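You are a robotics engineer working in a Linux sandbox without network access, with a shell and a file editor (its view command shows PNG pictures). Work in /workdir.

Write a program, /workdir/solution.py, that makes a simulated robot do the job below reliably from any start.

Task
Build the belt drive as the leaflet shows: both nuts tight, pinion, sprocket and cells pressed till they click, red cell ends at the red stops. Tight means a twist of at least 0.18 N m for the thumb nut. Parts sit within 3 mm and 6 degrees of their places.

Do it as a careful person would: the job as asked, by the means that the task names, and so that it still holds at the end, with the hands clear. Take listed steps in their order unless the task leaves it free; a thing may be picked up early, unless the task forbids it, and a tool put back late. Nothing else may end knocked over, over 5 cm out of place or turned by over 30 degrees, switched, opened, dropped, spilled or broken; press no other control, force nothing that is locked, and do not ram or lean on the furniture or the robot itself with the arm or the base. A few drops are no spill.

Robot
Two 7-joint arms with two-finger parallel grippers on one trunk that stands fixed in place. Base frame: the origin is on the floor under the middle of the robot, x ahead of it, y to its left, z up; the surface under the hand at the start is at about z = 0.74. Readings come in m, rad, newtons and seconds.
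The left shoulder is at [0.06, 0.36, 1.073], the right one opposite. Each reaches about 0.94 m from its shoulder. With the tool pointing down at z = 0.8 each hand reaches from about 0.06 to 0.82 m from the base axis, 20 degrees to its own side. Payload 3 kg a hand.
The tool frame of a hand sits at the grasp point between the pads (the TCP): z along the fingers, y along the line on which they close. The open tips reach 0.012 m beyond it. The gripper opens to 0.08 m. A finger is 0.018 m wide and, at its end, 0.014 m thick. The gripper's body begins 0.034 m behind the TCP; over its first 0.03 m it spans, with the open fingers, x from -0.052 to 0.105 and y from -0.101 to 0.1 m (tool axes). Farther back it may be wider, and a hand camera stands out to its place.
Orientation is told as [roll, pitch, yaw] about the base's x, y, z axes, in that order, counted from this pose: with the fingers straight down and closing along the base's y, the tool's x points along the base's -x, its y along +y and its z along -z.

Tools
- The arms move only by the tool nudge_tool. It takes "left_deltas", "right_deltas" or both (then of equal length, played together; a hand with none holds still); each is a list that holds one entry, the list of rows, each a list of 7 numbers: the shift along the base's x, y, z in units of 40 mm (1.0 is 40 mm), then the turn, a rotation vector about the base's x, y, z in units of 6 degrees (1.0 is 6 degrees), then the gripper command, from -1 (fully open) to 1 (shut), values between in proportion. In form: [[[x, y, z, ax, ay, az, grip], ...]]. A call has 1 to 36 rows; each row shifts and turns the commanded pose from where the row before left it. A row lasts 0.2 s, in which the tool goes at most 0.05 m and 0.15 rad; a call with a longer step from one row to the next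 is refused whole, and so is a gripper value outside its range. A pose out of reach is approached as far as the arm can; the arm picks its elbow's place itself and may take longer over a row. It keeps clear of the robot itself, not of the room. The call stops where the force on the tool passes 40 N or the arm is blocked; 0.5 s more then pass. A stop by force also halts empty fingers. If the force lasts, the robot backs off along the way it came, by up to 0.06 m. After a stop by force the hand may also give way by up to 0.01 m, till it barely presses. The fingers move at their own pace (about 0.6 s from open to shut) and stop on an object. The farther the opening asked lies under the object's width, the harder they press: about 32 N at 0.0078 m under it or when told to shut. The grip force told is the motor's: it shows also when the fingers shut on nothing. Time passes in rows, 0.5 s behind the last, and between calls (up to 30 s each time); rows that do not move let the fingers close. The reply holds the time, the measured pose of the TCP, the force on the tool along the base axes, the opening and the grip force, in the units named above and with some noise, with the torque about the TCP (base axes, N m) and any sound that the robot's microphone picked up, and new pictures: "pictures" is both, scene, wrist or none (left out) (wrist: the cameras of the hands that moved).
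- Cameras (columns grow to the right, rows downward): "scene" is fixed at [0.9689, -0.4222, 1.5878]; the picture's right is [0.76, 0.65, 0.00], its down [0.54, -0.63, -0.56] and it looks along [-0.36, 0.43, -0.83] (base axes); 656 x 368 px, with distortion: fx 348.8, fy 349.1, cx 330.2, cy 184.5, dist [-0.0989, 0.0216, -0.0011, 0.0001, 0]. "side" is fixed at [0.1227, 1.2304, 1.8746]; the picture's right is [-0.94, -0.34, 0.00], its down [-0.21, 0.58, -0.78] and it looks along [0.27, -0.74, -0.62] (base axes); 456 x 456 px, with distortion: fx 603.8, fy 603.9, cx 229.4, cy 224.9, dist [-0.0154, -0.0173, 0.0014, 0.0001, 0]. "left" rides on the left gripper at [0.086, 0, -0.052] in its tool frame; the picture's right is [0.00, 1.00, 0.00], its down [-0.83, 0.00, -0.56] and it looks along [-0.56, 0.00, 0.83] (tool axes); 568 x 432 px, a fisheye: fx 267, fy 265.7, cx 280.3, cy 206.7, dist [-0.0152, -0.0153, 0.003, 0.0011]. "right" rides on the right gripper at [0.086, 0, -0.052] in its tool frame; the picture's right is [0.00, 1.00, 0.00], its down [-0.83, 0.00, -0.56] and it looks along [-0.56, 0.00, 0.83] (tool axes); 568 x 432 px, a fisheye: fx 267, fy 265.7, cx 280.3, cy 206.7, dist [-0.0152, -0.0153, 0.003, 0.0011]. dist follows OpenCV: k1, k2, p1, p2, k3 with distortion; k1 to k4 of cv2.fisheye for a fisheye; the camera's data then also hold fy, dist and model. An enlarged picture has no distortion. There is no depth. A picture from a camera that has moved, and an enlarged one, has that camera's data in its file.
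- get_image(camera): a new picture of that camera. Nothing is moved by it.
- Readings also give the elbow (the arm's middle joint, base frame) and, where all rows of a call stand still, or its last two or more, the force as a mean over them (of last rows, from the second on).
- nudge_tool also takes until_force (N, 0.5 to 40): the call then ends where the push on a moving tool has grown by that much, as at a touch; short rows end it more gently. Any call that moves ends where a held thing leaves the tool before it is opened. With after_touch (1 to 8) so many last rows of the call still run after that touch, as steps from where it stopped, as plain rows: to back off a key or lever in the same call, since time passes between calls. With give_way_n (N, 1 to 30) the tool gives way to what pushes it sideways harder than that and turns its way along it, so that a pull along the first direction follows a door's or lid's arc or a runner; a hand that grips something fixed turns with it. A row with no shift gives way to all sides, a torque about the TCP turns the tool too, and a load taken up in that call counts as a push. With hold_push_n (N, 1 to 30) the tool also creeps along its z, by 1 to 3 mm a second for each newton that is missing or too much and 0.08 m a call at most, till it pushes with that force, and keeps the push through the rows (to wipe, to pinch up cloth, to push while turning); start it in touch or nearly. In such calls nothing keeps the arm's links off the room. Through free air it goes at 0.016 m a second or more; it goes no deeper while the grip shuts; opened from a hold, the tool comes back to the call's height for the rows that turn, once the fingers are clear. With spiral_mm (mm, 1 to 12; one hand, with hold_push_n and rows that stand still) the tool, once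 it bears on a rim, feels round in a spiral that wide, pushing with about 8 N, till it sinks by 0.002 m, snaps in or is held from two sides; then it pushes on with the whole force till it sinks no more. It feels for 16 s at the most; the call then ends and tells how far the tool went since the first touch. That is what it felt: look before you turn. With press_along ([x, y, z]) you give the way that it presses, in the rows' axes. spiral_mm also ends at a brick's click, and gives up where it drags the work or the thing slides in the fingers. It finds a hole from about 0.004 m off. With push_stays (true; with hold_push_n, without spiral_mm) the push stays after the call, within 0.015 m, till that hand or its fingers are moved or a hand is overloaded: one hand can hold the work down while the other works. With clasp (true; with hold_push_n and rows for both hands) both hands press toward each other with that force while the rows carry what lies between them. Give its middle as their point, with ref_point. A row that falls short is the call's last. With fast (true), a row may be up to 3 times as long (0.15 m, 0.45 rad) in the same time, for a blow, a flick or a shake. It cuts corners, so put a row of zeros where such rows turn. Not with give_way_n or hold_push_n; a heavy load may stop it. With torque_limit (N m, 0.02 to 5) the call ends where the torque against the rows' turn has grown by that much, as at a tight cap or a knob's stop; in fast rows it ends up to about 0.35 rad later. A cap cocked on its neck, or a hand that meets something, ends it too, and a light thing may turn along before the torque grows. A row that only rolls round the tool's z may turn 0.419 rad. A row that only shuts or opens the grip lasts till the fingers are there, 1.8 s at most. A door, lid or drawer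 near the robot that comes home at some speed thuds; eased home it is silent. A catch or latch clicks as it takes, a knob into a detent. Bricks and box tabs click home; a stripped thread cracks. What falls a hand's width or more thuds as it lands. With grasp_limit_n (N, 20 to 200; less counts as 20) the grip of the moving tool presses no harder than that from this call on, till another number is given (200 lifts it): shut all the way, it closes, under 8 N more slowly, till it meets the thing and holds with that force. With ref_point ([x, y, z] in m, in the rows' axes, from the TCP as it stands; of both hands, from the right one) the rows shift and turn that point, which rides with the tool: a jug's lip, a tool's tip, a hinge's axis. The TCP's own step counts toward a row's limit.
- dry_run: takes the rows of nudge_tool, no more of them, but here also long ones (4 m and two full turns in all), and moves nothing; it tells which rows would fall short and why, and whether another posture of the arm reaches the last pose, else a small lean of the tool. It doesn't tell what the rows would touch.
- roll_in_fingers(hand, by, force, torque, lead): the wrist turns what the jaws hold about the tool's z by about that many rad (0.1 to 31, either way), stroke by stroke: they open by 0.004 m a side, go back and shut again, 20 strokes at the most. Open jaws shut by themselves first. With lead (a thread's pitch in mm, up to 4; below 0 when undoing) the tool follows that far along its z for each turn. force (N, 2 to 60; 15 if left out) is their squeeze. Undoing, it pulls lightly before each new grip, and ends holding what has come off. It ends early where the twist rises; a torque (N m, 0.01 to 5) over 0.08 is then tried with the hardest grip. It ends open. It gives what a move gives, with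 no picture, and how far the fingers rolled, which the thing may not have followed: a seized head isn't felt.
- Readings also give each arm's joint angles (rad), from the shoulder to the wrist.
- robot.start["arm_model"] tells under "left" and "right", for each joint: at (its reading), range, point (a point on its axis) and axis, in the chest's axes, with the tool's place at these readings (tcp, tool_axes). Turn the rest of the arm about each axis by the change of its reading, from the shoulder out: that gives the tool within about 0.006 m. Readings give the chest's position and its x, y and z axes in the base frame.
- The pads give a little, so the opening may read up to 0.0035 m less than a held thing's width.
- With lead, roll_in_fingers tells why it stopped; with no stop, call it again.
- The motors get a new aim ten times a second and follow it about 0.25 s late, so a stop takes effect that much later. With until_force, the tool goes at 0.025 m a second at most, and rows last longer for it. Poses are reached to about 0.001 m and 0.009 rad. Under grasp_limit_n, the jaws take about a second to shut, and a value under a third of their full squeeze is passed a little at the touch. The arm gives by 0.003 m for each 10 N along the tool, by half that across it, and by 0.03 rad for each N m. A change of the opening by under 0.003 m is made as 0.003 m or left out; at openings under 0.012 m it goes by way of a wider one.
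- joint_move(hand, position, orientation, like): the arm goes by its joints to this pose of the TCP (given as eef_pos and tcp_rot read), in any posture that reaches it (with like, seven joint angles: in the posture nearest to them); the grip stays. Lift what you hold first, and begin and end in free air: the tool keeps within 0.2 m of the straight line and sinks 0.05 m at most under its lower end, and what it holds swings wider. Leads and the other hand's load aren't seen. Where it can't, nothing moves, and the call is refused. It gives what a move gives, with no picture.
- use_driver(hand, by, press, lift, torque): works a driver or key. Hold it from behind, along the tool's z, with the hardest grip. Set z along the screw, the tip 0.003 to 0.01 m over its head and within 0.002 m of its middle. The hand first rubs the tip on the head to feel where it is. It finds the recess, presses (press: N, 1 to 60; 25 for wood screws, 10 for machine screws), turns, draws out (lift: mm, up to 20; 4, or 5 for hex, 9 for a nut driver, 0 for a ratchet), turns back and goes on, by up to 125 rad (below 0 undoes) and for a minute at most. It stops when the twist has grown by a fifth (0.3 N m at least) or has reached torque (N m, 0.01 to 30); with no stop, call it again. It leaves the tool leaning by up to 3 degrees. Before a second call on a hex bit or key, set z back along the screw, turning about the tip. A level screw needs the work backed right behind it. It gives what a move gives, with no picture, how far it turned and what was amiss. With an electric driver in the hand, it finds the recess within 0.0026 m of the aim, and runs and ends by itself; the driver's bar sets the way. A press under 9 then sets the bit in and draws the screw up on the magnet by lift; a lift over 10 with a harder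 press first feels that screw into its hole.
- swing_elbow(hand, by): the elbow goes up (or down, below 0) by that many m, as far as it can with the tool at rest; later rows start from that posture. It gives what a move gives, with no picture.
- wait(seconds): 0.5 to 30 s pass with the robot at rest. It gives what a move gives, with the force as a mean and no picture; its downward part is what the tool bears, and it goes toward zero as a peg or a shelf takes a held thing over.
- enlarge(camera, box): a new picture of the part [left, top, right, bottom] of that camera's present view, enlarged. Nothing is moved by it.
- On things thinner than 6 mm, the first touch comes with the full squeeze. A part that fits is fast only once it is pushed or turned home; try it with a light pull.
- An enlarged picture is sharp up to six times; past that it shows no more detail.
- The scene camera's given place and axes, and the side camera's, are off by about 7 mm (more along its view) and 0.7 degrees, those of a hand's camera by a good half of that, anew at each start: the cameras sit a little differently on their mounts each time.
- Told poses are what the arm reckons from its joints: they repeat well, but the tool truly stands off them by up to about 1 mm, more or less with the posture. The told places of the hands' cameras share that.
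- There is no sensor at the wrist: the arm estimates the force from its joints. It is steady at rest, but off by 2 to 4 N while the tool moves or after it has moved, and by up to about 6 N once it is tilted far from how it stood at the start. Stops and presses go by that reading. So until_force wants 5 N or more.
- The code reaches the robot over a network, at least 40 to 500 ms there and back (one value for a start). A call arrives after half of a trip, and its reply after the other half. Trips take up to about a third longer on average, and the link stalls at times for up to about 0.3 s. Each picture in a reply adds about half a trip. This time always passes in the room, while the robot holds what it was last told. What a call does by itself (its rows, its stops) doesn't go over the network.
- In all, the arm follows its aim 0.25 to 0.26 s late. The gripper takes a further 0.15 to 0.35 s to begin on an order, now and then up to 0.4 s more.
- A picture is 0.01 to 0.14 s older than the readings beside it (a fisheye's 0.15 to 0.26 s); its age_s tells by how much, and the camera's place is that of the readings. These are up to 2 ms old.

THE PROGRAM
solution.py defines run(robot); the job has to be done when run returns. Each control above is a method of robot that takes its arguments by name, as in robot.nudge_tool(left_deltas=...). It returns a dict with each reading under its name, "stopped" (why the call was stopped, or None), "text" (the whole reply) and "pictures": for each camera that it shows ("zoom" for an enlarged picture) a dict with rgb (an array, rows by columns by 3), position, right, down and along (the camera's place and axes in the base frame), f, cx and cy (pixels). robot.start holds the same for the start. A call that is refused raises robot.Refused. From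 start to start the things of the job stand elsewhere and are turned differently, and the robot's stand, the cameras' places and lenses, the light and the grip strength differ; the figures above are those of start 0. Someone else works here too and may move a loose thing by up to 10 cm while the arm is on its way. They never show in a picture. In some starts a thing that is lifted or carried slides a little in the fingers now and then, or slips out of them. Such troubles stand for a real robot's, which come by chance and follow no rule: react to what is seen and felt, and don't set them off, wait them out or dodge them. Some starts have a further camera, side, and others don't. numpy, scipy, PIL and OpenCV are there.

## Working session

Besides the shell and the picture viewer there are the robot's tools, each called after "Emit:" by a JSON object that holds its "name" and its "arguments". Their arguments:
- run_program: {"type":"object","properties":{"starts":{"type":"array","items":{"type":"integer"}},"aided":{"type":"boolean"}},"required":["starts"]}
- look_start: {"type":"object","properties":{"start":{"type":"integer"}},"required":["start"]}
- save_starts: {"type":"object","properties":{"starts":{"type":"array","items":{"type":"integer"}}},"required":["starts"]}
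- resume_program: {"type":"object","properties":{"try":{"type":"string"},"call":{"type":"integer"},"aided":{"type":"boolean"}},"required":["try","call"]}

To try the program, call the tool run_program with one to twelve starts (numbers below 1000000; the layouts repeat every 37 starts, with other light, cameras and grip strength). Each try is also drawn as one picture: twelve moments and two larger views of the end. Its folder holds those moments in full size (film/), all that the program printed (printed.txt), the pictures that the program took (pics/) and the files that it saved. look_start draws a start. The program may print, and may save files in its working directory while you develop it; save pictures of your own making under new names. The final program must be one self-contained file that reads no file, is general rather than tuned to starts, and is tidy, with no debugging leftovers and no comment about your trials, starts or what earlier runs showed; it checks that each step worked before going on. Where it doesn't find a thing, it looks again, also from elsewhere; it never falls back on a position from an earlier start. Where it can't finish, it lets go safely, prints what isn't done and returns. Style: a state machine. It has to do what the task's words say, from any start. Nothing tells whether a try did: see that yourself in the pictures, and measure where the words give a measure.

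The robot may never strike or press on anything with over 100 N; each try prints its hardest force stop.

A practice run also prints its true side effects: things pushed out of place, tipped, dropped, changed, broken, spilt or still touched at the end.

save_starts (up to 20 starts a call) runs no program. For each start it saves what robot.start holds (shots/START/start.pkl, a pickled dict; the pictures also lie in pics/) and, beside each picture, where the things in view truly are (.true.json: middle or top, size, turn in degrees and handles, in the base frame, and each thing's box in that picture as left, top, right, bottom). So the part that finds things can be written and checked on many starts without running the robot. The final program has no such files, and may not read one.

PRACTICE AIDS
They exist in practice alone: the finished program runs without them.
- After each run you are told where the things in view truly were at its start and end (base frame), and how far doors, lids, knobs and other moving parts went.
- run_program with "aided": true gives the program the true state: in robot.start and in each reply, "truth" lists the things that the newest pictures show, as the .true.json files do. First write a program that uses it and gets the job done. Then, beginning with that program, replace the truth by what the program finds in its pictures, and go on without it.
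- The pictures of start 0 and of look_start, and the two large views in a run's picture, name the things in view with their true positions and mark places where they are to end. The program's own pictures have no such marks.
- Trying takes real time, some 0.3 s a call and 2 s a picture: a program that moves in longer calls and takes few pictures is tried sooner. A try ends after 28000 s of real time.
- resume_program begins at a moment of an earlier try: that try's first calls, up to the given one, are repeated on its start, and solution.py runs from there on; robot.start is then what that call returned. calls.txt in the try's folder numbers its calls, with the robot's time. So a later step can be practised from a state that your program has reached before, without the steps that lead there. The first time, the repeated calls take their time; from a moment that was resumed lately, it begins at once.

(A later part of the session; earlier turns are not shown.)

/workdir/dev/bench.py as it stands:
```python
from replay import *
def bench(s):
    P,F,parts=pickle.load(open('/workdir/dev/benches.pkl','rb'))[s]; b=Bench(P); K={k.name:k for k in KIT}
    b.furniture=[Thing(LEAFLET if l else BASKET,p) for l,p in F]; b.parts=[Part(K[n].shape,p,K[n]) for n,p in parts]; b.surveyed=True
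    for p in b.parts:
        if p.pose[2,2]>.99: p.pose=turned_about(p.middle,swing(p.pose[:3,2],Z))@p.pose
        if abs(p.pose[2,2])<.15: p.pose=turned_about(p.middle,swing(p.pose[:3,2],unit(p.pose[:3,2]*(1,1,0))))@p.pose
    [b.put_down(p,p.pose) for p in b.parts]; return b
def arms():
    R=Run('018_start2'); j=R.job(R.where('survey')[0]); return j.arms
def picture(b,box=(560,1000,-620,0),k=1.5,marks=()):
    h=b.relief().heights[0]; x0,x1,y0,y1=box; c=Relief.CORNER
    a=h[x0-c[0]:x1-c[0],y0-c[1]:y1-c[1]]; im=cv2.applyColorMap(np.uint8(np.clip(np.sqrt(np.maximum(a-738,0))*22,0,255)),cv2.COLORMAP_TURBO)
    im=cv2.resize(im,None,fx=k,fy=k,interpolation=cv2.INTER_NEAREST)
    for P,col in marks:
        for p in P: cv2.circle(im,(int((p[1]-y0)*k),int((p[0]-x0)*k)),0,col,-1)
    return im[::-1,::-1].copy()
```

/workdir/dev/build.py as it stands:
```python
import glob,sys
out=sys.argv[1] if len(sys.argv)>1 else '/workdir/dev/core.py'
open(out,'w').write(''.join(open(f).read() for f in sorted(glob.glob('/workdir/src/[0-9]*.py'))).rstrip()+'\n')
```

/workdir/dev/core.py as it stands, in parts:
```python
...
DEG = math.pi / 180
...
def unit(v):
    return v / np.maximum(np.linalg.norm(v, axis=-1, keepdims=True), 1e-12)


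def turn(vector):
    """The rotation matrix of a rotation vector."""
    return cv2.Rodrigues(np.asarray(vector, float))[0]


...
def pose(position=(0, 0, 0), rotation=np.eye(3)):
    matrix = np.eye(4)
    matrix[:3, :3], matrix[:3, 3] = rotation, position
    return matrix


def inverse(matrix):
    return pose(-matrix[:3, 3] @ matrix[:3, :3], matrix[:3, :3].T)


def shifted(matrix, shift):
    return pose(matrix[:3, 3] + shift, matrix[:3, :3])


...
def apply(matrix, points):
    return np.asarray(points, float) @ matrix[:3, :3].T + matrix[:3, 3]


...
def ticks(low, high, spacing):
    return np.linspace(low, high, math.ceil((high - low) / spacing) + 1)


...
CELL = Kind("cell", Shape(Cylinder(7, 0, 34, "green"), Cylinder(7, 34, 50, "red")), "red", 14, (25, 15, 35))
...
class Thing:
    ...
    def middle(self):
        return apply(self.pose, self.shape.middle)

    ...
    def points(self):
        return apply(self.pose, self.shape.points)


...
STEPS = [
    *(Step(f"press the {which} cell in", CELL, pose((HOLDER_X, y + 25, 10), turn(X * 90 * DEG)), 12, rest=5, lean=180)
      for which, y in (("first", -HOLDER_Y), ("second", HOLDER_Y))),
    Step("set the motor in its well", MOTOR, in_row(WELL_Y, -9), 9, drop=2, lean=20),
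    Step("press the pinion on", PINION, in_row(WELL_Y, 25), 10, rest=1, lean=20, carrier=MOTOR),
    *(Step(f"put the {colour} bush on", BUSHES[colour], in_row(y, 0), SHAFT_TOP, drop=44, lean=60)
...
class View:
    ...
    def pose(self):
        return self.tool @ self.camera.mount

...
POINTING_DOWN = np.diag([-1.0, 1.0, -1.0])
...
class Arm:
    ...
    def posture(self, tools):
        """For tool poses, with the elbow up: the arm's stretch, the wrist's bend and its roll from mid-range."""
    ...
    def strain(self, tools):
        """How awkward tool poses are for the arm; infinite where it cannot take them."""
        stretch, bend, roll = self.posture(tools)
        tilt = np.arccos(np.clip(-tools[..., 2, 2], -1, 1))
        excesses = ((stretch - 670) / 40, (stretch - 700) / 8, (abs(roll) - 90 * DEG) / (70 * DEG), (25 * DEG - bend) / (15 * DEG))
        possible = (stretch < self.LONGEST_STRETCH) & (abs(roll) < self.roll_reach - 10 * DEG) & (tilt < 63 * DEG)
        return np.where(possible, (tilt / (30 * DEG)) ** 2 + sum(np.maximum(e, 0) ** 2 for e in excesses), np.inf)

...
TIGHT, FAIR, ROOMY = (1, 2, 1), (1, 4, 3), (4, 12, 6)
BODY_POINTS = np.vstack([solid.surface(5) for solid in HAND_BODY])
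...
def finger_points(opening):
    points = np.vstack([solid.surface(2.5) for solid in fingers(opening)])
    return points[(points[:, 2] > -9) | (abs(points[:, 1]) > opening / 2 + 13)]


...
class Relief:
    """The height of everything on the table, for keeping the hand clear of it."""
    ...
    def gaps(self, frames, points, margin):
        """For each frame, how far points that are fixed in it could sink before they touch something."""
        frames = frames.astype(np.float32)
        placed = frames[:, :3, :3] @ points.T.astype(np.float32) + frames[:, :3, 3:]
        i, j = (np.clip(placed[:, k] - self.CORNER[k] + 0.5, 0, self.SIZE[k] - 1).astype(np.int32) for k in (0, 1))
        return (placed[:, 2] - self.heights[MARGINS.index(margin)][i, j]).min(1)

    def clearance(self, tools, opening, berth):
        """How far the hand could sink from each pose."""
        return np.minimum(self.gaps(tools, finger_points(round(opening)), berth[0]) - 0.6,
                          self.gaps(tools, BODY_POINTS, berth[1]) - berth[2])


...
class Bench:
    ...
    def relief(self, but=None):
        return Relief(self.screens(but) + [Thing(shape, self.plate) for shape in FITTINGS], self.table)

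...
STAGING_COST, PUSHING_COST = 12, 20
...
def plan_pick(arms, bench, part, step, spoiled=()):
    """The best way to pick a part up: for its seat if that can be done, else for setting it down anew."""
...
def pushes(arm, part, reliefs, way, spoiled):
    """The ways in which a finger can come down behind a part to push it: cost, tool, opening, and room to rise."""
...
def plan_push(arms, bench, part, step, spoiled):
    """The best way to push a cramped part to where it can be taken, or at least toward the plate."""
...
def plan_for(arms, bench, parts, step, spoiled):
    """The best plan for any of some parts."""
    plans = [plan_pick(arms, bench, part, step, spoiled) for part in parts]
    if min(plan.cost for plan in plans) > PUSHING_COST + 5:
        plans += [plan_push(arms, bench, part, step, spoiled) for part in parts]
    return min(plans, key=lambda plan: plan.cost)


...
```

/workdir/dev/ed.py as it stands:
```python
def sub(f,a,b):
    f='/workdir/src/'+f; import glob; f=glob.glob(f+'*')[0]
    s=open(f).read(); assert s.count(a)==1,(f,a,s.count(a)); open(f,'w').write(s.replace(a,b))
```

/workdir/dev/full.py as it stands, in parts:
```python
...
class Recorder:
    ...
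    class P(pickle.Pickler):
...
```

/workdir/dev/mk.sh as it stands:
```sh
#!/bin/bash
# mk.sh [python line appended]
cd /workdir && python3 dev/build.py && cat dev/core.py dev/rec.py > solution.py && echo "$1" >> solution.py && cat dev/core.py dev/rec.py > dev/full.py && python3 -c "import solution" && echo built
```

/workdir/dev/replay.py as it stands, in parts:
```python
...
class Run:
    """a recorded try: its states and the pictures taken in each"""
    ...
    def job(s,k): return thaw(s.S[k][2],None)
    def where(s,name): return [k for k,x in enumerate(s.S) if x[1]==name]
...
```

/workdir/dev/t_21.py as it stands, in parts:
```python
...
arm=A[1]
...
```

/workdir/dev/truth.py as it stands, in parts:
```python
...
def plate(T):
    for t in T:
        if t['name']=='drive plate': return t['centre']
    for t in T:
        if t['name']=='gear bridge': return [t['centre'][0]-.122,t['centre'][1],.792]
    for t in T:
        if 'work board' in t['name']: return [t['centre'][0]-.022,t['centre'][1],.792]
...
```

```bash
cd /workdir/dev; cat > /tmp/v.py <<'E'
from bench import *
ims=[]
for s in (0,1,5,9,12,21,24,27):
    b=bench(s); py=int(b.plate[1,3]); im=picture(b,(700,980,py-440,py-160),1.4); cv2.putText(im,str(s),(5,25),0,.8,(255,255,255),2); ims.append(im)
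    for p in b.parts:
        if p.kind is CELL: print(s,F_(apply(inverse(b.plate),p.middle)),F_(p.pose[:3,2]),'abs',F_(p.middle))
cv2.imwrite('/tmp/cr.png',np.vstack([np.hstack(ims[i:i+4]) for i in (0,4)]))
E
cp /tmp/v.py v_cr.py; python3 v_cr.py; sed -n 1,200p ../runs/023_start172/spy.txt | cut -c1-150 | head -70
```

```text
0 (160.3,-327.4,-5.1) (0.9,0.4,0.0) abs (818.6,-284.2,755.9)
0 (219.8,-224.3,-14.1) (0.1,1.0,-0.0) abs (878.0,-181.1,746.9)
1 (134.5,-338.3,-5.1) (-0.9,0.4,-0.0) abs (792.6,-295.2,755.9)
1 (205.8,-188.0,-14.1) (0.0,-1.0,-0.0) abs (863.9,-145.0,746.9)
5 (191.0,-217.0,-14.1) (-0.7,-0.7,0.0) abs (848.7,-174.2,746.9)
5 (56.7,-231.6,-5.1) (-0.6,0.8,0.0) abs (714.4,-188.7,755.9)
9 (149.8,-326.9,-5.1) (1.0,-0.3,0.0) abs (807.7,-384.1,755.9)
9 (76.1,-147.5,-5.1) (0.4,0.9,-0.0) abs (734.2,-204.6,755.9)
12 (147.6,-204.3,-5.1) (-1.0,-0.1,0.0) abs (805.1,-111.6,755.9)
12 (177.4,-270.8,-14.1) (-0.1,-1.0,-0.0) abs (834.9,-178.2,746.9)
21 (151.4,-201.9,-5.1) (0.6,0.8,-0.0) abs (809.4,-108.5,755.9)
21 (227.4,-340.7,-14.1) (0.6,0.8,-0.0) abs (885.5,-247.2,746.9)
24 (149.1,-187.3,-5.1) (-0.9,-0.5,-0.0) abs (807.3,-243.8,755.9)
24 (209.4,-332.7,-14.1) (-0.4,-0.9,0.0) abs (867.8,-389.2,746.9)
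27 (129.2,-196.0,-5.1) (0.1,-1.0,-0.0) abs (787.3,-152.6,755.9)
27 (186.0,-293.4,-14.1) (-0.0,-1.0,-0.0) abs (844.2,-250.0,746.9)
[2] find_plate t0
[6] survey t4
      plate (657.9,-57.0,761.0) 0.74
      plate (659.0,-57.0,761.0) 0.77
      missing []
[49] choose_part t63
      plan right cost 3.2 lean 80 skew 0 tilt 7 st 656
[49] inspect t63
      seen cell 0.79 at (150.9,-186.3,-3.9) tilt 90.0 moved (0.8,0.1,0.1)
      plan right cost 2.3 lean 80 skew 0 tilt 10 st 648
[53] pick_up t99
[64] aim t112
      in hand 0.75 (-0.0,-0.4,0.1) rot(-0.1,0.4,-0.4)
      seat (1.1,0.7,-0.0) rot(-0.0,0.0,0.2)
[70] insert t119
[78] release t129
[81] press t133
      push 20 {} z 790.8 clicks 1 
[91] verify t149
      seated? 0.80 (-0.6,-0.4,0.6) rot(-0.0,0.0,-0.2)
Done: press the first cell in.
[96] choose_part t158
      PUSH (-14.7,37.2,0.0)plan right cost 32.4 lean 0 skew 0 tilt 36 st 705
[96] inspect t158
      seen cell 0.65 at (206.6,-331.3,-12.6) tilt 90.0 moved (-2.5,0.3,1.0)
      PUSH (-7.7,-18.5,0.0)plan right cost 34.9 lean 0 skew 0 tilt 12 st 704
[100] choose_part t193
      PUSH (-7.7,-18.5,0.0)plan right cost 34.9 lean 0 skew 0 tilt 12 st 704
[100] inspect t193
      seen cell 0.69 at (206.5,-331.1,-13.0) tilt 90.0 moved (-0.1,0.2,1.1)
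      PUSH (-7.7,-18.5,0.0)plan right cost 34.5 lean 0 skew 0 tilt 12 st 704
[104] push_out t228
[112] search_for_part t263
      missing []
[118] choose_part t271
      no plan
There seems to be no way to take the cell.
[118] search_for_part t271
      missing []
[124] choose_part t286
      no plan
There seems to be no way to take the cell.
[124] search_for_part t286
      missing []
[130] choose_part t301
      no plan
There seems to be no way to take the cell.
[130] search_for_part t301
      missing []
[136] choose_part t315
      no plan
There seems to be no way to take the cell.
[136] search_for_part t315
      missing []
[142] choose_part t332
      no plan
There seems to be no way to take the cell.
[142] search_for_part t332
      missing []
[148] choose_part t348
      no plan
There seems to be no way to take the cell.
[148] search_for_part t348
The cell is not to be found.
[148] finish t348
Not done: press the second cell in.
Not done: set the motor in its well.
Not done: press the pinion on.
Not done: put the white bush on.
Not done: put the yellow bush on.
```

View /tmp/cr.png

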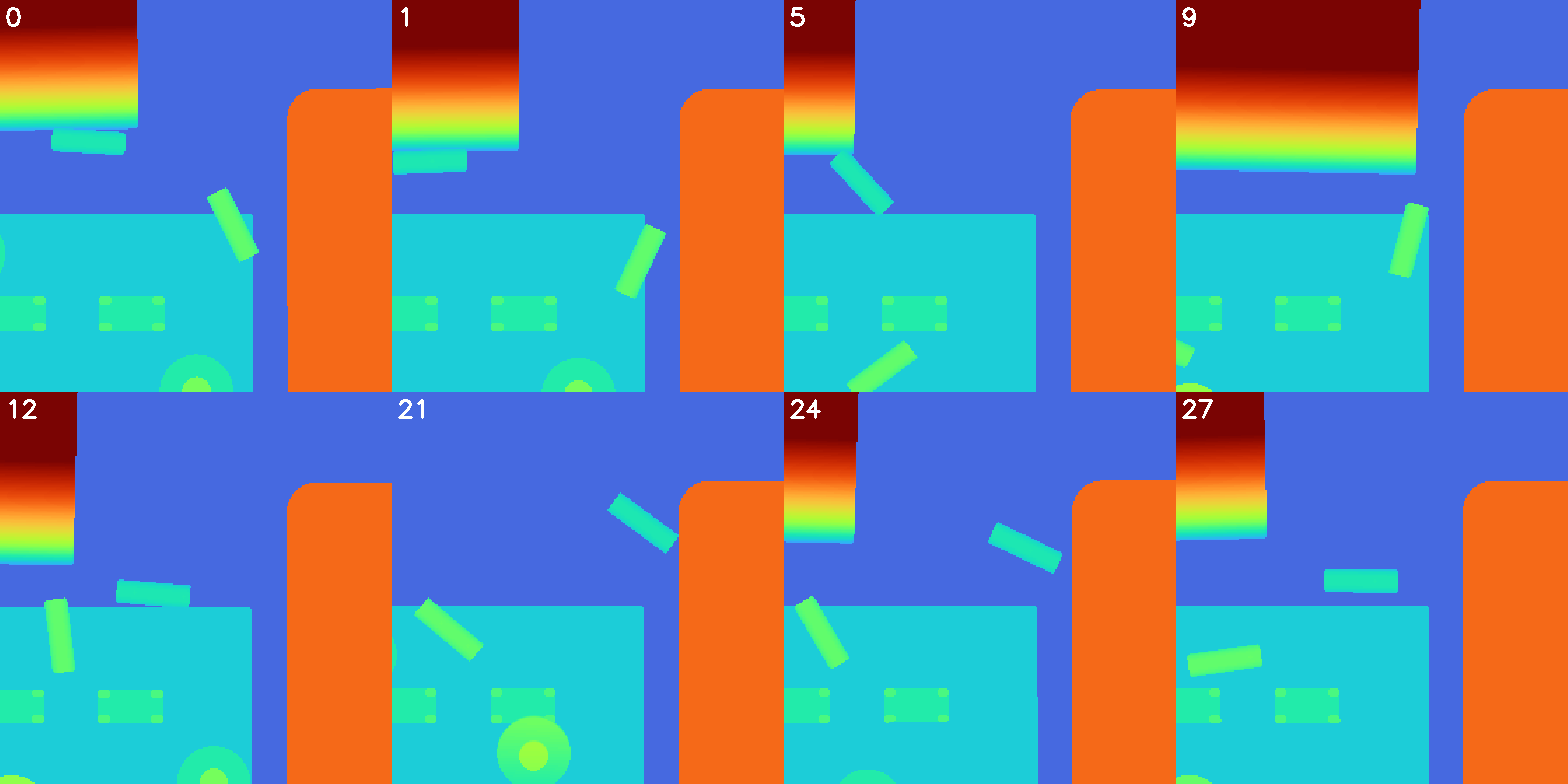

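```bash
cd /workdir/dev; cat t_21.py; cat > t_21b.py <<'E'
from bench import *
A=arms(); arm=A[1]
def case(name):
    if name==21:
        b=bench(21); p=max([p for p in b.parts if p.kind is CELL],key=lambda p:p.middle[0]); o=[q for q in b.parts if q.kind is CELL and q is not p][0]; o.pose=b.plate@STEPS[0].seat; o.fitted=True
    else:
        R=Run('023_start172'); j=R.job(R.where('push_out')[0] if name==24 else R.where('choose_part')[3]); b=j.bench; p=[q for q in b.parts if q.kind is CELL and not q.fitted][0]
    return b,p
if __name__=='__main__':
  for name in (21,24,240):
    b,part=case(name); print(name,F_(apply(inverse(b.plate),part.middle)),F_(part.pose[:3,2]))
    ev,_,alone=b.relief(),0,Relief([part],-math.inf); start=part.pose
    for eighth in range(8):
        way = turn(Z * (math.atan2(start[1, 2], start[0, 2]) + eighth * 45 * DEG)) @ X
        if unit(b.plate[:3,3]-part.middle)@way<0.1: continue
        frame = pose((*part.middle[:2], part.points[:, 2].min() + 1), turn(Z * math.atan2(way[1], way[0]))); out=[]
        for opening in (0,80):
          tips=finger_points(opening); T=[];P=[]
          for yaw, lean, roll in itertools.product(range(0, 360, 10), range(-40, 41, 8), range(-45, 46, 3)):
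            att = turn(Z * yaw * DEG) @ turn(X * roll * DEG) @ turn(Y * lean * DEG) @ POINTING_DOWN
            pts=tips@att.T; toe=pts[pts[:,2]<pts[:,2].min()+6]
            if np.ptp(toe,axis=0).max()>40: continue
            T.append(pose(-np.array([toe[:, 0].max(), toe[:, 1].mean(), toe[:, 2].min()]), att)); P.append((yaw,lean,roll))
          T=np.array(T);P=np.array(P)
          for aside,behind in itertools.product((0,9,-9),(8,14)):
            tools=frame@pose((-behind,aside,0))@T; c=arm.strain(tools); ok=c<30; ok[ok]=ev.gaps(tools[ok],BODY_POINTS[::50],4)>-10
            tools,c,p=tools[ok],c[ok],P[ok]
            if not len(c): continue
            tools[:,2,3]+=1-np.concatenate([ev.clearance(tools[i:i+100],opening,FAIR) for i in range(0,len(tools),100)])
            bites=-alone.gaps(pose(behind*way)@tools,finger_points(opening),1)
            out+=[(round(float(bi),1),round(float(cc),1),opening,aside,behind,tuple(map(int,pp)),int(arm.posture(t)[0])) for bi,cc,pp,t in zip(bites,c,p,tools) if bi>2.5]
        out.sort(key=lambda o:o[1]+max(10-o[0],0)*2); print('  way',F_(way),len(out)); [print('     ',o) for o in out[:4]]
E
python3 t_21b.py
```

```text
from bench import *
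A=arms(); b=bench(21); part=[p for p in b.parts if p.kind is CELL][1]
ev,but,alone=b.relief(), b.relief(but=part), Relief([part], -math.inf)
rng=np.random.default_rng(0)
heading = math.atan2(part.pose[1, 2], part.pose[0, 2])
arm=A[1]
for e in (2,3):
  way = turn(Z * (heading + e * 45 * DEG)) @ X
  frame = pose((*part.middle[:2], part.points[:, 2].min()+1), turn(Z * math.atan2(way[1], way[0])))
  for opening in (80,):
        tips=finger_points(opening); T=[];I=[]
        for i in range(100000):
            yaw,lean,roll=rng.uniform(290,360),rng.uniform(0,58),rng.uniform(-45,5); aside=rng.uniform(-24,24); behind=rng.uniform(3,14)
            att=turn(Z*yaw*DEG)@turn(X*roll*DEG)@turn(Y*lean*DEG)@POINTING_DOWN
            s=rng.choice((-1,1)); pts=(tips[tips[:,1]*s>0] if opening else tips)@att.T; toe=pts[pts[:,2]<pts[:,2].min()+6]
            T.append(frame@pose((-behind,aside,0))@pose(-np.array([toe[:,0].max(),toe[:,1].mean(),toe[:,2].min()]),att)); I.append((yaw,lean,roll,aside,behind,s))
        T=np.array(T);I=np.array(I); st=arm.strain(T); ok=np.isfinite(st)&(ev.gaps(T,BODY_POINTS[::50],2)>-14); T,I,st=T[ok],I[ok],st[ok]
        for berth in (FAIR,TIGHT):
            U=T.copy(); U[:,2,3]+=1-ev.clearance(U,opening,berth)
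            bites=-alone.gaps(pose(10*way)@U,tips,1); k=np.flatnonzero((bites>2)&np.isfinite(arm.strain(U))); k=k[np.argsort(st[k]-bites[k])][:6]
            print(arm.name,e,F_(way),opening,berth,(bites>2).sum())
            for i in k: print('     ',F_(I[i]),'strain %.1f bite %.1f st %.0f'%(st[i],bites[i],arm.posture(U[i])[0]),'y',F_(U[i,:3,1]),'z',F_(U[i,:3,2]),F_([but.clearance(pose(d*way)@U[i][None],80,berth)[0] for d in (0,10,20,40)]))
21 (227.4,-340.7,-14.1) (0.6,0.8,-0.0)
  way (0.6,0.8,0.0) 0
  way (-0.2,1.0,0.0) 0
  way (-0.8,0.6,0.0) 9
      (4.7, 4.8, 80, 0, 8, (310, 24, -42), 707)
      (3.8, 4.8, 80, 0, 8, (300, 16, -42), 708)
      (3.5, 4.8, 80, -9, 8, (310, 16, -42), 708)
      (3.1, 4.3, 80, 0, 8, (120, -16, 45), 702)
  way (-1.0,-0.2,0.0) 9
      (4.2, 3.7, 80, 0, 14, (270, 16, -45), 701)
      (5.1, 5.9, 80, 0, 14, (270, 24, -42), 710)
      (3.8, 4.2, 80, 0, 14, (270, 16, -42), 705)
      (4.1, 5.0, 80, 0, 14, (260, 16, -45), 707)
24 (206.5,-331.1,-14.1) (-0.4,-0.9,-0.0)
  way (0.4,0.9,0.0) 0
  way (-0.4,0.9,0.0) 75
      (8.9, 2.1, 80, 0, 14, (340, 24, -30), 697)
      (10.9, 4.3, 0, -9, 14, (350, 40, -9), 709)
      (9.0, 2.4, 80, 0, 14, (340, 24, -27), 703)
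      (9.0, 3.1, 0, -9, 14, (350, 40, -12), 704)
  way (-0.9,0.4,0.0) 309
      (10.3, 2.4, 80, -9, 14, (320, 32, -24), 701)
      (11.3, 2.5, 80, -9, 14, (310, 24, -27), 704)
      (11.4, 2.7, 80, 9, 14, (300, 24, -27), 705)
      (10.8, 3.3, 80, -9, 14, (320, 32, -21), 707)
  way (-0.9,-0.4,0.0) 171
      (10.9, 2.4, 80, 9, 14, (270, 24, -24), 704)
      (9.9, 3.0, 80, 9, 14, (260, 32, 6), 707)
      (9.4, 2.0, 80, 9, 14, (270, 24, -27), 698)
      (10.6, 4.2, 80, 9, 14, (270, 24, -21), 711)
240 (188.0,-375.5,-12.1) (0.4,0.9,-0.1)
  way (0.4,0.9,0.0) 0
  way (-0.3,0.9,0.0) 0
  way (-0.9,0.4,0.0) 0
  way (-0.9,-0.3,0.0) 0
```

```bash
cd /workdir/dev; python3 - <<'E'
from ed import sub
sub('60_plan','''    for yaw, lean, roll in itertools.product(range(0, 360, 15), range(-40, 41, 10), range(-36, 37, 6)):
        attitude = turn(Z * yaw * DEG) @ turn(X * roll * DEG) @ turn(Y * lean * DEG) @ POINTING_DOWN
        for pusher in (tips[tips[:, 1] > 0], tips[tips[:, 1] < 0]) if opening else (tips,):
''','''    rolls = range(-45, 46, 3) if opening else range(-21, 22, 3)
    for yaw, lean, roll in itertools.product(range(0, 360, 10), range(-40, 41, 8), rolls):
        attitude = turn(Z * yaw * DEG) @ turn(X * roll * DEG) @ turn(Y * lean * DEG) @ POINTING_DOWN
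        for pusher in [tips[side * tips[:, 1] > 0] for side in (-1, 1) if side * roll < 7] if opening else [tips]:
''')
sub('60_plan','''(8, 12, 22, 32)''','''(8, 14, 22, 32)''')
sub('60_plan','''zip(costs[bites > 4], tools[bites > 4])''','''zip(costs[bites > 3], tools[bites > 3])''')
sub('60_plan','''                cost += min(plan_pick(arms, bench, part, step).cost, 50 if inward > 0.3 else math.inf) / 3
                part.pose = start
''','''                after = plan_pick(arms, bench, part, step).cost
                cost += after / 3 if after < PUSHING_COST else 12 if inward > 0.3 else math.inf
                part.pose = start
''')
E
./mk.sh; cat > t_21c.py <<'E'
from t_21b import *
for name in (21,24):
    b,part=case(name); t0=time.process_time()
    for rnd in range(4):
        pl=plan_for(A,b,[part],STEPS[1],[])
        print(name,F_(apply(inverse(b.plate),part.middle)),'cost %.1f'%pl.cost,pl.arm and (pl.grasp.width,F_(pl.pick[:3,2]),F_(pl.pick[:3,1]),int(arm.posture(pl.pick)[0]),pl.push is not None and F_(pl.push)),'%.0fs'%(time.process_time()-t0),flush=True)
        if pl.push is None: break
        T=shifted(part.pose,pl.push-5*unit(pl.push)); part.pose=shifted(T,-max(0,b.relief(but=part).gaps(T[None],part.shape.points,1)[0])*Z)
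E
python3 t_21c.py
```

```text
built
21 (227.4,-340.7,-14.1) cost inf None 24s
24 (206.5,-331.1,-14.1) cost 37.6 (80, '(0.0,-0.5,-0.8)', '(-1.0,-0.1,0.1)', 698, '(-18.5,7.7,0.0)') 26s
24 (192.6,-325.4,-14.1) cost 33.0 (80, '(0.4,-0.5,-0.7)', '(-0.9,-0.4,-0.3)', 669, '(18.5,7.6,0.0)') 54s
24 (206.5,-319.6,-14.1) cost 17.4 (14, '(0.1,-0.3,-0.9)', '(1.0,0.3,-0.0)', 709, False) 55s
```

```bash
cd /workdir/dev; cat > t_21d.py <<'E'
from t_21b import *
b,part=case(21); start=part.pose
reliefs = b.relief(), b.relief(but=part), Relief([part], -math.inf); core=0.75 * part.shape.points + 0.25 * part.shape.middle
for eighth in (2,3):
    way = turn(Z * (math.atan2(start[1, 2], start[0, 2]) + eighth * 45 * DEG)) @ X
    o=sorted(pushes(arm,part,reliefs,way,[]),key=lambda o:o[0]); print(F_(way),len(o))
    for c,t,op in o[:8]:
        st=np.array([pose(s*way) for s in (0,5,10,15,20,30)])
        print('  %.1f'%c,op,F_(t[:3,3]),F_(t[:3,2]),F_(t[:3,1]),F_(reliefs[1].clearance(st@t,op,FAIR)),F_(reliefs[1].gaps(st@t,finger_points(op),1)),F_(reliefs[1].gaps(st@start,core,1)))
E
python3 t_21d.py
```

```text
(-0.8,0.6,0.0) 5
  22.2 80 (929.4,-253.1,794.8) (0.6,-0.4,-0.7) (-0.7,-0.0,-0.7) (1.0,-3.4,-8.0,-8.0,-8.0,-8.0) (7.8,7.8,7.8,7.8,7.8,7.8) (1.7,1.7,1.7,1.7,1.7,1.7)
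  22.5 80 (929.7,-258.9,795.6) (0.6,-0.3,-0.7) (-0.7,0.1,-0.7) (1.0,1.0,-1.2,-4.0,-4.0,-4.0) (9.0,9.0,9.0,9.0,9.0,9.0) (1.7,1.7,1.7,1.7,1.7,1.7)
  23.0 80 (927.4,-258.7,797.5) (0.6,-0.3,-0.7) (0.7,-0.1,0.7) (1.0,-1.5,-4.2,-6.9,-6.9,-6.9) (9.4,9.4,9.4,9.4,9.4,9.4) (1.7,1.7,1.7,1.7,1.7,1.7)
  24.1 80 (935.6,-246.6,795.6) (0.7,-0.2,-0.7) (-0.7,-0.0,-0.7) (1.0,1.0,0.3,-4.0,-4.0,-4.0) (9.0,9.0,9.0,9.0,9.0,9.0) (1.7,1.7,1.7,1.7,1.7,1.7)
  26.0 80 (940.4,-234.2,795.6) (0.7,-0.1,-0.7) (-0.7,-0.2,-0.7) (1.0,1.0,1.0,-0.7,-4.0,-4.0) (9.0,9.0,9.0,9.0,9.0,9.0) (1.7,1.7,1.7,1.7,1.7,1.7)
(-1.0,-0.2,0.0) 8
  18.6 80 (933.1,-239.0,797.9) (0.7,-0.2,-0.7) (-0.7,-0.1,-0.7) (1.0,-0.1,-6.5,-6.5,-6.5,-6.5) (9.8,9.8,9.8,9.8,9.8,9.8) (1.7,1.7,1.7,1.7,1.7,1.7)
  19.2 80 (934.9,-238.7,796.7) (0.7,-0.2,-0.7) (-0.7,-0.1,-0.7) (2.2,2.2,-2.9,-2.9,-2.9,-2.9) (10.2,10.2,10.2,10.2,10.2,10.2) (1.7,1.7,1.7,1.7,1.7,1.7)
  19.3 80 (934.4,-238.6,795.9) (0.7,-0.3,-0.7) (-0.7,-0.1,-0.7) (2.0,-0.6,-4.2,-7.0,-7.0,-7.0) (8.9,8.9,8.9,8.9,8.9,8.9) (1.7,1.7,1.7,1.7,1.7,1.7)
  20.2 80 (931.6,-248.3,792.4) (0.6,-0.3,-0.7) (-0.8,-0.1,-0.6) (1.1,-63.3,-63.3,-63.3,-63.3,-63.3) (7.1,7.1,7.1,7.1,7.1,7.1) (1.7,1.7,1.7,1.7,1.7,1.7)
  20.3 80 (932.5,-238.8,799.5) (0.7,-0.3,-0.6) (-0.7,-0.1,-0.7) (1.0,-0.6,-5.0,-8.0,-8.0,-8.0) (11.0,11.0,11.0,11.0,11.0,11.0) (1.7,1.7,1.7,1.7,1.7,1.7)
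  20.6 80 (934.6,-244.0,797.9) (0.7,-0.3,-0.7) (-0.7,0.0,-0.7) (1.0,1.0,-1.0,-5.6,-6.5,-6.5) (9.8,9.8,9.8,9.8,9.8,9.8) (1.7,1.7,1.7,1.7,1.7,1.7)
  21.2 80 (941.0,-237.8,797.9) (0.7,-0.2,-0.7) (-0.7,-0.1,-0.7) (1.0,1.0,1.0,-3.3,-6.5,-6.5) (9.8,9.8,9.8,9.8,9.8,9.8) (1.7,1.7,1.7,1.7,1.7,1.7)
  22.3 80 (935.7,-247.5,794.8) (0.7,-0.3,-0.7) (-0.7,-0.1,-0.7) (1.0,1.0,-66.3,-66.3,-66.3,-66.3) (7.8,7.8,7.8,7.8,7.8,7.8) (1.7,1.7,1.7,1.7,1.7,1.7)
```

```bash
cd /workdir/dev; python3 - <<'E'
from ed import sub
sub('60_plan','''def plan_push(arms, bench, part, step, spoiled):
    """The best way to push a cramped part to where it can be taken, or at least toward the plate."""
''','''def plan_push(arms, bench, part, step, spoiled, rise=0.0):
    """The best way to push a cramped part to where it can be taken, or at least toward the plate.

    A finger that rises as it goes only rolls the part a short way.
    """
''')
sub('60_plan','''        for distance in (15, 35, 65):
            strokes = np.array([pose(shift * way) for shift in ticks(5, distance + 5, 5)])
''','''        for distance in (12,) if rise else (15, 35, 60):
            strokes = np.array([pose(shift * (way + rise * Z)) for shift in ticks(5, distance + 5, 5)])
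''')
sub('60_plan','''                cost += after / 3 if after < PUSHING_COST else 12 if inward > 0.3 else math.inf
''','''                cost += min(after, 36) / 3 if inward > 0.3 or after < PUSHING_COST + 10 * inward else math.inf
''')
sub('60_plan','''    if min(plan.cost for plan in plans) > PUSHING_COST + 5:
        plans += [plan_push(arms, bench, part, step, spoiled) for part in parts]
''','''    for rise, enough in ((0.0, PUSHING_COST + 5), (0.5, 100)):
        if min(plan.cost for plan in plans) > enough:
            plans += [plan_push(arms, bench, part, step, spoiled, rise) for part in parts]
''')
E
./mk.sh; python3 t_21c.py; python3 t_push.py 0 1 5 9 12 27 16 22
```

```text
built
21 (227.4,-340.7,-14.1) cost 42.9 (80, '(0.6,-0.3,-0.7)', '(-0.7,0.1,-0.7)', 708, '(-13.7,10.1,8.5)') 34s
21 (217.3,-333.2,-14.1) cost 34.9 (80, '(0.6,-0.3,-0.8)', '(-0.8,0.0,-0.6)', 698, '(-9.9,64.2,0.0)') 56s
21 (208.2,-273.9,-14.1) cost 18.9 (np.float64(50.0), '(0.4,-0.3,-0.9)', '(-0.6,-0.8,0.0)', 695, False) 57s
24 (206.5,-331.1,-14.1) cost 37.6 (80, '(0.0,-0.5,-0.8)', '(-1.0,-0.1,0.1)', 698, '(-18.5,7.7,0.0)') 41s
24 (192.6,-325.4,-14.1) cost 33.0 (80, '(0.4,-0.5,-0.7)', '(-0.9,-0.4,-0.3)', 669, '(18.5,7.6,0.0)') 75s
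24 (206.5,-319.6,-14.1) cost 17.4 (14, '(0.1,-0.3,-0.9)', '(1.0,0.3,-0.0)', 709, False) 75s
 0 cell        (160,-327,-5) axis (0.9,0.4,0.0) cost 22.1 r lean inf skew 0 z(0.3,-0.5,-0.8) y(-0.9,-0.4,0.0) st 662  2s
 0 cell        (220,-224,-14) axis (0.1,1.0,-0.0) cost 22.9 r lean inf skew 0 z(0.6,-0.0,-0.8) y(-0.1,-1.0,0.0) st 669  1s
 1 cell        (135,-338,-5) axis (-0.9,0.4,-0.0) cost 21.3 r lean inf skew 14 z(-0.1,-0.5,-0.9) y(-1.0,0.2,-0.0) st 697  1s
 1 cell        (206,-188,-14) axis (0.0,-1.0,-0.0) cost 21.9 r lean inf skew 0 z(0.3,0.0,-1.0) y(-0.0,1.0,0.0) st 705  1s
 1 thumb nut   (177,166,-13) axis (0.0,0.0,1.0) cost 21.8 l lean -10 skew 0 z(0.2,0.0,-1.0) y(-0.0,1.0,-0.0) st 678  0s
 5 thumb nut   (175,216,-9) axis (0.8,-0.1,0.6) cost 29.5 l lean -60 skew 0 z(0.0,-0.2,-1.0) y(0.3,0.9,-0.2) st 691  26s
 5 thumb nut   (175,104,-9) axis (0.8,-0.2,0.6) cost 31.9 l lean 0 skew 0 z(0.1,-0.0,-1.0) y(0.0,1.0,0.0) st 680 PUSH80(-0.0,-65.0,0.0) 17s
 5 thumb nut   (175,44,-9) axis (0.8,-0.2,0.6) cost 33.0 l lean -70 skew 0 z(0.3,-0.2,-1.0) y(0.3,0.9,-0.1) st 688  21s
 9 cell        (150,-327,-5) axis (1.0,-0.3,0.0) cost 25.3 r lean 0 skew 0 z(-0.0,-0.4,-0.9) y(-1.0,0.1,0.0) st 630 PUSH80(16.4,62.9,0.0) 36s
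 9 cell        (165,-269,-5) axis (1.0,-0.3,0.0) cost 7.3 r lean 120 skew 0 z(0.5,-0.2,-0.9) y(-0.3,-1.0,0.1) st 629  1s
12 cell        (177,-271,-14) axis (-0.1,-1.0,-0.0) cost 30.7 r lean 0 skew 0 z(0.6,-0.1,-0.8) y(-0.1,-1.0,0.0) st 635 PUSH80(5.5,64.8,0.0) 37s
12 cell        (182,-211,-14) axis (-0.1,-1.0,-0.0) cost 19.6 r lean inf skew 0 z(0.3,-0.0,-1.0) y(0.1,1.0,0.0) st 693  1s
27 cell        (186,-293,-14) axis (-0.0,-1.0,-0.0) cost 27.6 r lean 0 skew 0 z(-0.1,-0.3,-1.0) y(-1.0,0.0,0.1) st 684 PUSH80(20.0,-0.4,0.0) 41s
27 cell        (201,-294,-14) axis (-0.0,-1.0,-0.0) cost 6.3 r lean -90 skew 0 z(0.1,-0.0,-1.0) y(1.0,-0.0,0.1) st 702  1s
16 yellow bush (184,-33,-15) axis (-1.0,0.2,0.0) cost 26.7 l lean 0 skew 0 z(0.5,-0.1,-0.8) y(-0.2,-1.0,0.0) st 706 PUSH0(9.8,64.3,0.0) 19s
16 yellow bush (193,27,-15) axis (-1.0,0.2,0.0) cost 9.8 l lean -60 skew 0 z(0.5,-0.1,-0.9) y(-0.2,-1.0,0.0) st 678  1s
22 cell        (136,-315,-5) axis (0.5,-0.9,0.0) cost 19.5 r lean 120 skew 0 z(0.2,-0.4,-0.9) y(-0.9,-0.5,0.0) st 642  1s
```

```bash
cd /workdir/dev; ./mk.sh "NSTEPS=3"
```

```text
built
```

Emit:
{"name": "run_program", "arguments": {"starts": [21,172,177,157], "aided": true}}

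```text
start 21: the program ran to its end; ended at 1248 s after 385 calls; force stops 0; side effects: none; picture: runs/024_start21/film.png
truly, at the start (base frame, m): can motor middle [0.539, 0.27, 0.771], turned 139.0 degrees; white bush middle [0.688, 0.351, 0.762], turned -72.0 degrees; white gear middle [0.721, -0.169, 0.76], turned -135.0 degrees; yellow bush middle [0.742, 0.179, 0.766], turned 25.0 degrees; yellow gear middle [0.792, -0.045, 0.757], turned 175.0 degrees; blue bush middle [0.767, 0.307, 0.77], turned -156.0 degrees; blue gear middle [0.544, -0.062, 0.766], turned -122.0 degrees; gear bridge middle [0.78, 0.093, 0.761], turned -90.0 degrees; motor pinion middle [0.595, 0.318, 0.762], turned -90.0 degrees; thumb nut middle [0.718, 0.293, 0.756], turned 17.0 degrees; thumb nut middle [0.813, 0.317, 0.756], turned -1.0 degrees; chain sprocket middle [0.585, -0.208, 0.756], turned -141.0 degrees; cell middle [0.81, -0.108, 0.756], turned 51.0 degrees; cell middle [0.887, -0.245, 0.747], turned 58.0 degrees; drive plate middle [0.658, 0.093, 0.792], turned -90.0 degrees; belt drive work board middle [0.68, 0.093, 0.751], turned -90.0 degrees
truly, at the end (base frame, m): can motor middle [0.684, 0.152, 0.774], turned -148.0 degrees; white bush middle [0.688, 0.351, 0.762], turned -72.0 degrees; white gear middle [0.692, -0.197, 0.757], turned -139.0 degrees; yellow bush middle [0.742, 0.179, 0.766], turned 25.0 degrees; yellow gear middle [0.792, -0.045, 0.757], turned 175.0 degrees; blue bush middle [0.767, 0.307, 0.77], turned -156.0 degrees; blue gear middle [0.544, -0.062, 0.766], turned -122.0 degrees; gear bridge middle [0.78, 0.093, 0.761], turned -90.0 degrees; motor pinion middle [0.595, 0.318, 0.762], turned -90.0 degrees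; thumb nut middle [0.718, 0.293, 0.756], turned 17.0 degrees; thumb nut middle [0.813, 0.317, 0.756], turned -1.0 degrees; chain sprocket middle [0.585, -0.208, 0.756], turned -141.0 degrees; cell middle [0.618, 0.055, 0.771], turned -90.0 degrees; cell middle [0.618, 0.131, 0.771], turned -91.0 degrees; blue t-shirt middle [0.782, -0.387, 0.775], its own corners (two of the hem, then the upper outer ends) [[0.705, -0.394, 0.745], [0.777, -0.385, 0.745], [0.833, -0.488, 0.745], [0.728, -0.312, 0.745]], the middle of its top edge [0.868, -0.411, 0.749], 20% lying open; laundry basket middle [0.78, -0.4, 0.78], turned -90.0 degrees
There seems to be no way to take the cell.

start 172: the program ran to its end; ended at 554 s after 248 calls; force stops 0; side effects: none; picture: runs/024_start172/film.png
truly, at the start (base frame, m): can motor middle [0.546, -0.075, 0.771], turned -86.0 degrees; white bush middle [0.736, 0.246, 0.762], turned -2.0 degrees; white gear middle [0.516, -0.272, 0.753], turned -33.0 degrees; yellow bush middle [0.703, 0.078, 0.766], turned -161.0 degrees; yellow gear middle [0.684, -0.276, 0.757], turned -118.0 degrees; blue bush middle [0.763, 0.091, 0.77], turned -118.0 degrees; blue gear middle [0.595, -0.227, 0.774], turned -90.0 degrees; gear bridge middle [0.78, -0.057, 0.761], turned -90.0 degrees; motor pinion middle [0.595, 0.168, 0.762], turned -90.0 degrees; thumb nut middle [0.843, 0.043, 0.747], turned -179.0 degrees; thumb nut middle [0.714, 0.137, 0.756], turned 90.0 degrees; chain sprocket middle [0.595, -0.312, 0.764], turned -90.0 degrees; cell middle [0.808, -0.243, 0.756], turned -149.0 degrees; cell middle [0.864, -0.388, 0.747], turned -113.0 degrees; drive plate middle [0.658, -0.057, 0.792], turned -90.0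 degrees; belt drive work board middle [0.68, -0.057, 0.751], turned -90.0 degrees
truly, at the end (base frame, m): can motor middle [0.684, 0.002, 0.774], turned 116.0 degrees; white bush middle [0.736, 0.246, 0.762], turned -2.0 degrees; white gear middle [0.516, -0.272, 0.753], turned -33.0 degrees; yellow bush middle [0.703, 0.078, 0.766], turned -161.0 degrees; yellow gear middle [0.684, -0.276, 0.757], turned -118.0 degrees; blue bush middle [0.763, 0.091, 0.77], turned -118.0 degrees; blue gear middle [0.595, -0.227, 0.774], turned -90.0 degrees; gear bridge middle [0.78, -0.057, 0.761], turned -90.0 degrees; motor pinion middle [0.595, 0.168, 0.762], turned -90.0 degrees; thumb nut middle [0.843, 0.043, 0.747], turned -179.0 degrees; thumb nut middle [0.714, 0.137, 0.756], turned 90.0 degrees; chain sprocket middle [0.595, -0.312, 0.764], turned -90.0 degrees; cell middle [0.618, -0.095, 0.771], turned -90.0 degrees; cell middle [0.618, -0.019, 0.771], turned -90.0 degrees; blue t-shirt middle [0.782, -0.537, 0.775], its own corners (two of the hem, then the upper outer ends) [[0.705, -0.544, 0.745], [0.777, -0.535, 0.745], [0.833, -0.638, 0.745], [0.728, -0.462, 0.745]], the middle of its top edge [0.868, -0.561, 0.749], 20% lying open; laundry basket middle [0.78, -0.55, 0.78], turned -90.0 degrees

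start 177: the program ran to its end; ended at 454 s after 247 calls; force stops 0; side effects: none; picture: runs/024_start177/film.png
truly, at the start (base frame, m): can motor middle [0.542, 0.172, 0.754], turned 91.0 degrees; white bush middle [0.772, 0.452, 0.753], turned 21.0 degrees; white gear middle [0.694, -0.149, 0.757], turned 162.0 degrees; yellow bush middle [0.742, 0.241, 0.766], turned -70.0 degrees; yellow gear middle [0.706, -0.065, 0.762], turned -129.0 degrees; blue bush middle [0.777, 0.223, 0.77], turned -131.0 degrees; blue gear middle [0.565, -0.05, 0.762], turned 87.0 degrees; gear bridge middle [0.83, 0.093, 0.761], turned -90.0 degrees; motor pinion middle [0.645, 0.318, 0.762], turned -90.0 degrees; thumb nut middle [0.768, 0.284, 0.756], turned 94.0 degrees; thumb nut middle [0.848, 0.313, 0.756], turned -113.0 degrees; chain sprocket middle [0.577, -0.202, 0.754], turned -142.0 degrees; cell middle [0.86, -0.11, 0.756], turned 15.0 degrees; cell middle [0.795, -0.242, 0.756], turned 173.0 degrees; drive plate middle [0.708, 0.093, 0.792], turned -90.0 degrees; belt drive work board middle [0.73, 0.093, 0.751], turned -90.0 degrees
truly, at the end (base frame, m): can motor middle [0.734, 0.152, 0.774], turned 100.0 degrees; white bush middle [0.772, 0.452, 0.753], turned 21.0 degrees; white gear middle [0.694, -0.149, 0.757], turned 162.0 degrees; yellow bush middle [0.742, 0.241, 0.766], turned -70.0 degrees; yellow gear middle [0.706, -0.065, 0.762], turned -129.0 degrees; blue bush middle [0.777, 0.223, 0.77], turned -131.0 degrees; blue gear middle [0.565, -0.05, 0.762], turned 87.0 degrees; gear bridge middle [0.83, 0.093, 0.761], turned -90.0 degrees; motor pinion middle [0.645, 0.318, 0.762], turned -90.0 degrees; thumb nut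 middle [0.768, 0.284, 0.756], turned 94.0 degrees; thumb nut middle [0.848, 0.313, 0.756], turned -113.0 degrees; chain sprocket middle [0.577, -0.202, 0.754], turned -142.0 degrees; cell middle [0.668, 0.055, 0.771], turned -90.0 degrees; cell middle [0.668, 0.131, 0.771], turned -90.0 degrees; blue t-shirt middle [0.833, -0.387, 0.775], its own corners (two of the hem, then the upper outer ends) [[0.755, -0.394, 0.745], [0.827, -0.384, 0.745], [0.883, -0.488, 0.745], [0.779, -0.311, 0.745]], the middle of its top edge [0.918, -0.411, 0.749], 20% lying open; laundry basket middle [0.83, -0.4, 0.78], turned -90.0 degrees

start 157: the program ran to its end; ended at 1651 s after 429 calls; force stops 0; side effects: none; picture: runs/024_start157/film.png
truly, at the start (base frame, m): can motor middle [0.498, -0.047, 0.754], turned -92.0 degrees; white bush middle [0.793, 0.237, 0.762], turned -19.0 degrees; white gear middle [0.658, -0.339, 0.757], turned -107.0 degrees; yellow bush middle [0.715, 0.143, 0.766], turned -72.0 degrees; yellow gear middle [0.68, -0.227, 0.765], turned -90.0 degrees; blue bush middle [0.818, -0.088, 0.77], turned -86.0 degrees; blue gear middle [0.524, -0.203, 0.764], turned -83.0 degrees; gear bridge middle [0.78, -0.057, 0.761], turned -90.0 degrees; motor pinion middle [0.595, 0.168, 0.762], turned -90.0 degrees; thumb nut middle [0.754, 0.077, 0.756], turned -132.0 degrees; thumb nut middle [0.837, 0.137, 0.747], turned -78.0 degrees; chain sprocket middle [0.553, -0.327, 0.756], turned 154.0 degrees; cell middle [0.735, -0.203, 0.756], turned 65.0 degrees; cell middle [0.809, -0.383, 0.756], turned -14.0 degrees; drive plate middle [0.658, -0.057, 0.792], turned -90.0 degrees; belt drive work board middle [0.68, -0.057,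 0.751], turned -90.0 degrees
truly, at the end (base frame, m): can motor middle [0.498, -0.047, 0.754], turned -92.0 degrees; white bush middle [0.793, 0.237, 0.762], turned -19.0 degrees; white gear middle [0.658, -0.339, 0.757], turned -107.0 degrees; yellow bush middle [0.715, 0.143, 0.766], turned -72.0 degrees; yellow gear middle [0.68, -0.227, 0.765], turned -90.0 degrees; blue bush middle [0.818, -0.088, 0.77], turned -86.0 degrees; blue gear middle [0.524, -0.203, 0.764], turned -83.0 degrees; gear bridge middle [0.78, -0.057, 0.761], turned -90.0 degrees; motor pinion middle [0.595, 0.168, 0.762], turned -90.0 degrees; thumb nut middle [0.754, 0.077, 0.756], turned -132.0 degrees; thumb nut middle [0.837, 0.137, 0.747], turned -78.0 degrees; chain sprocket middle [0.553, -0.327, 0.756], turned 154.0 degrees; cell middle [0.618, -0.095, 0.771], turned -91.0 degrees; cell middle [0.842, -0.324, 0.747], turned -70.0 degrees; blue t-shirt middle [0.783, -0.537, 0.775], its own corners (two of the hem, then the upper outer ends) [[0.705, -0.544, 0.745], [0.777, -0.534, 0.745], [0.834, -0.638, 0.745], [0.729, -0.461, 0.745]], the middle of its top edge [0.868, -0.561, 0.749], 20% lying open; laundry basket middle [0.78, -0.55, 0.78], turned -90.0 degrees
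Not done: press the second cell in.
Not done: set the motor in its well.
```

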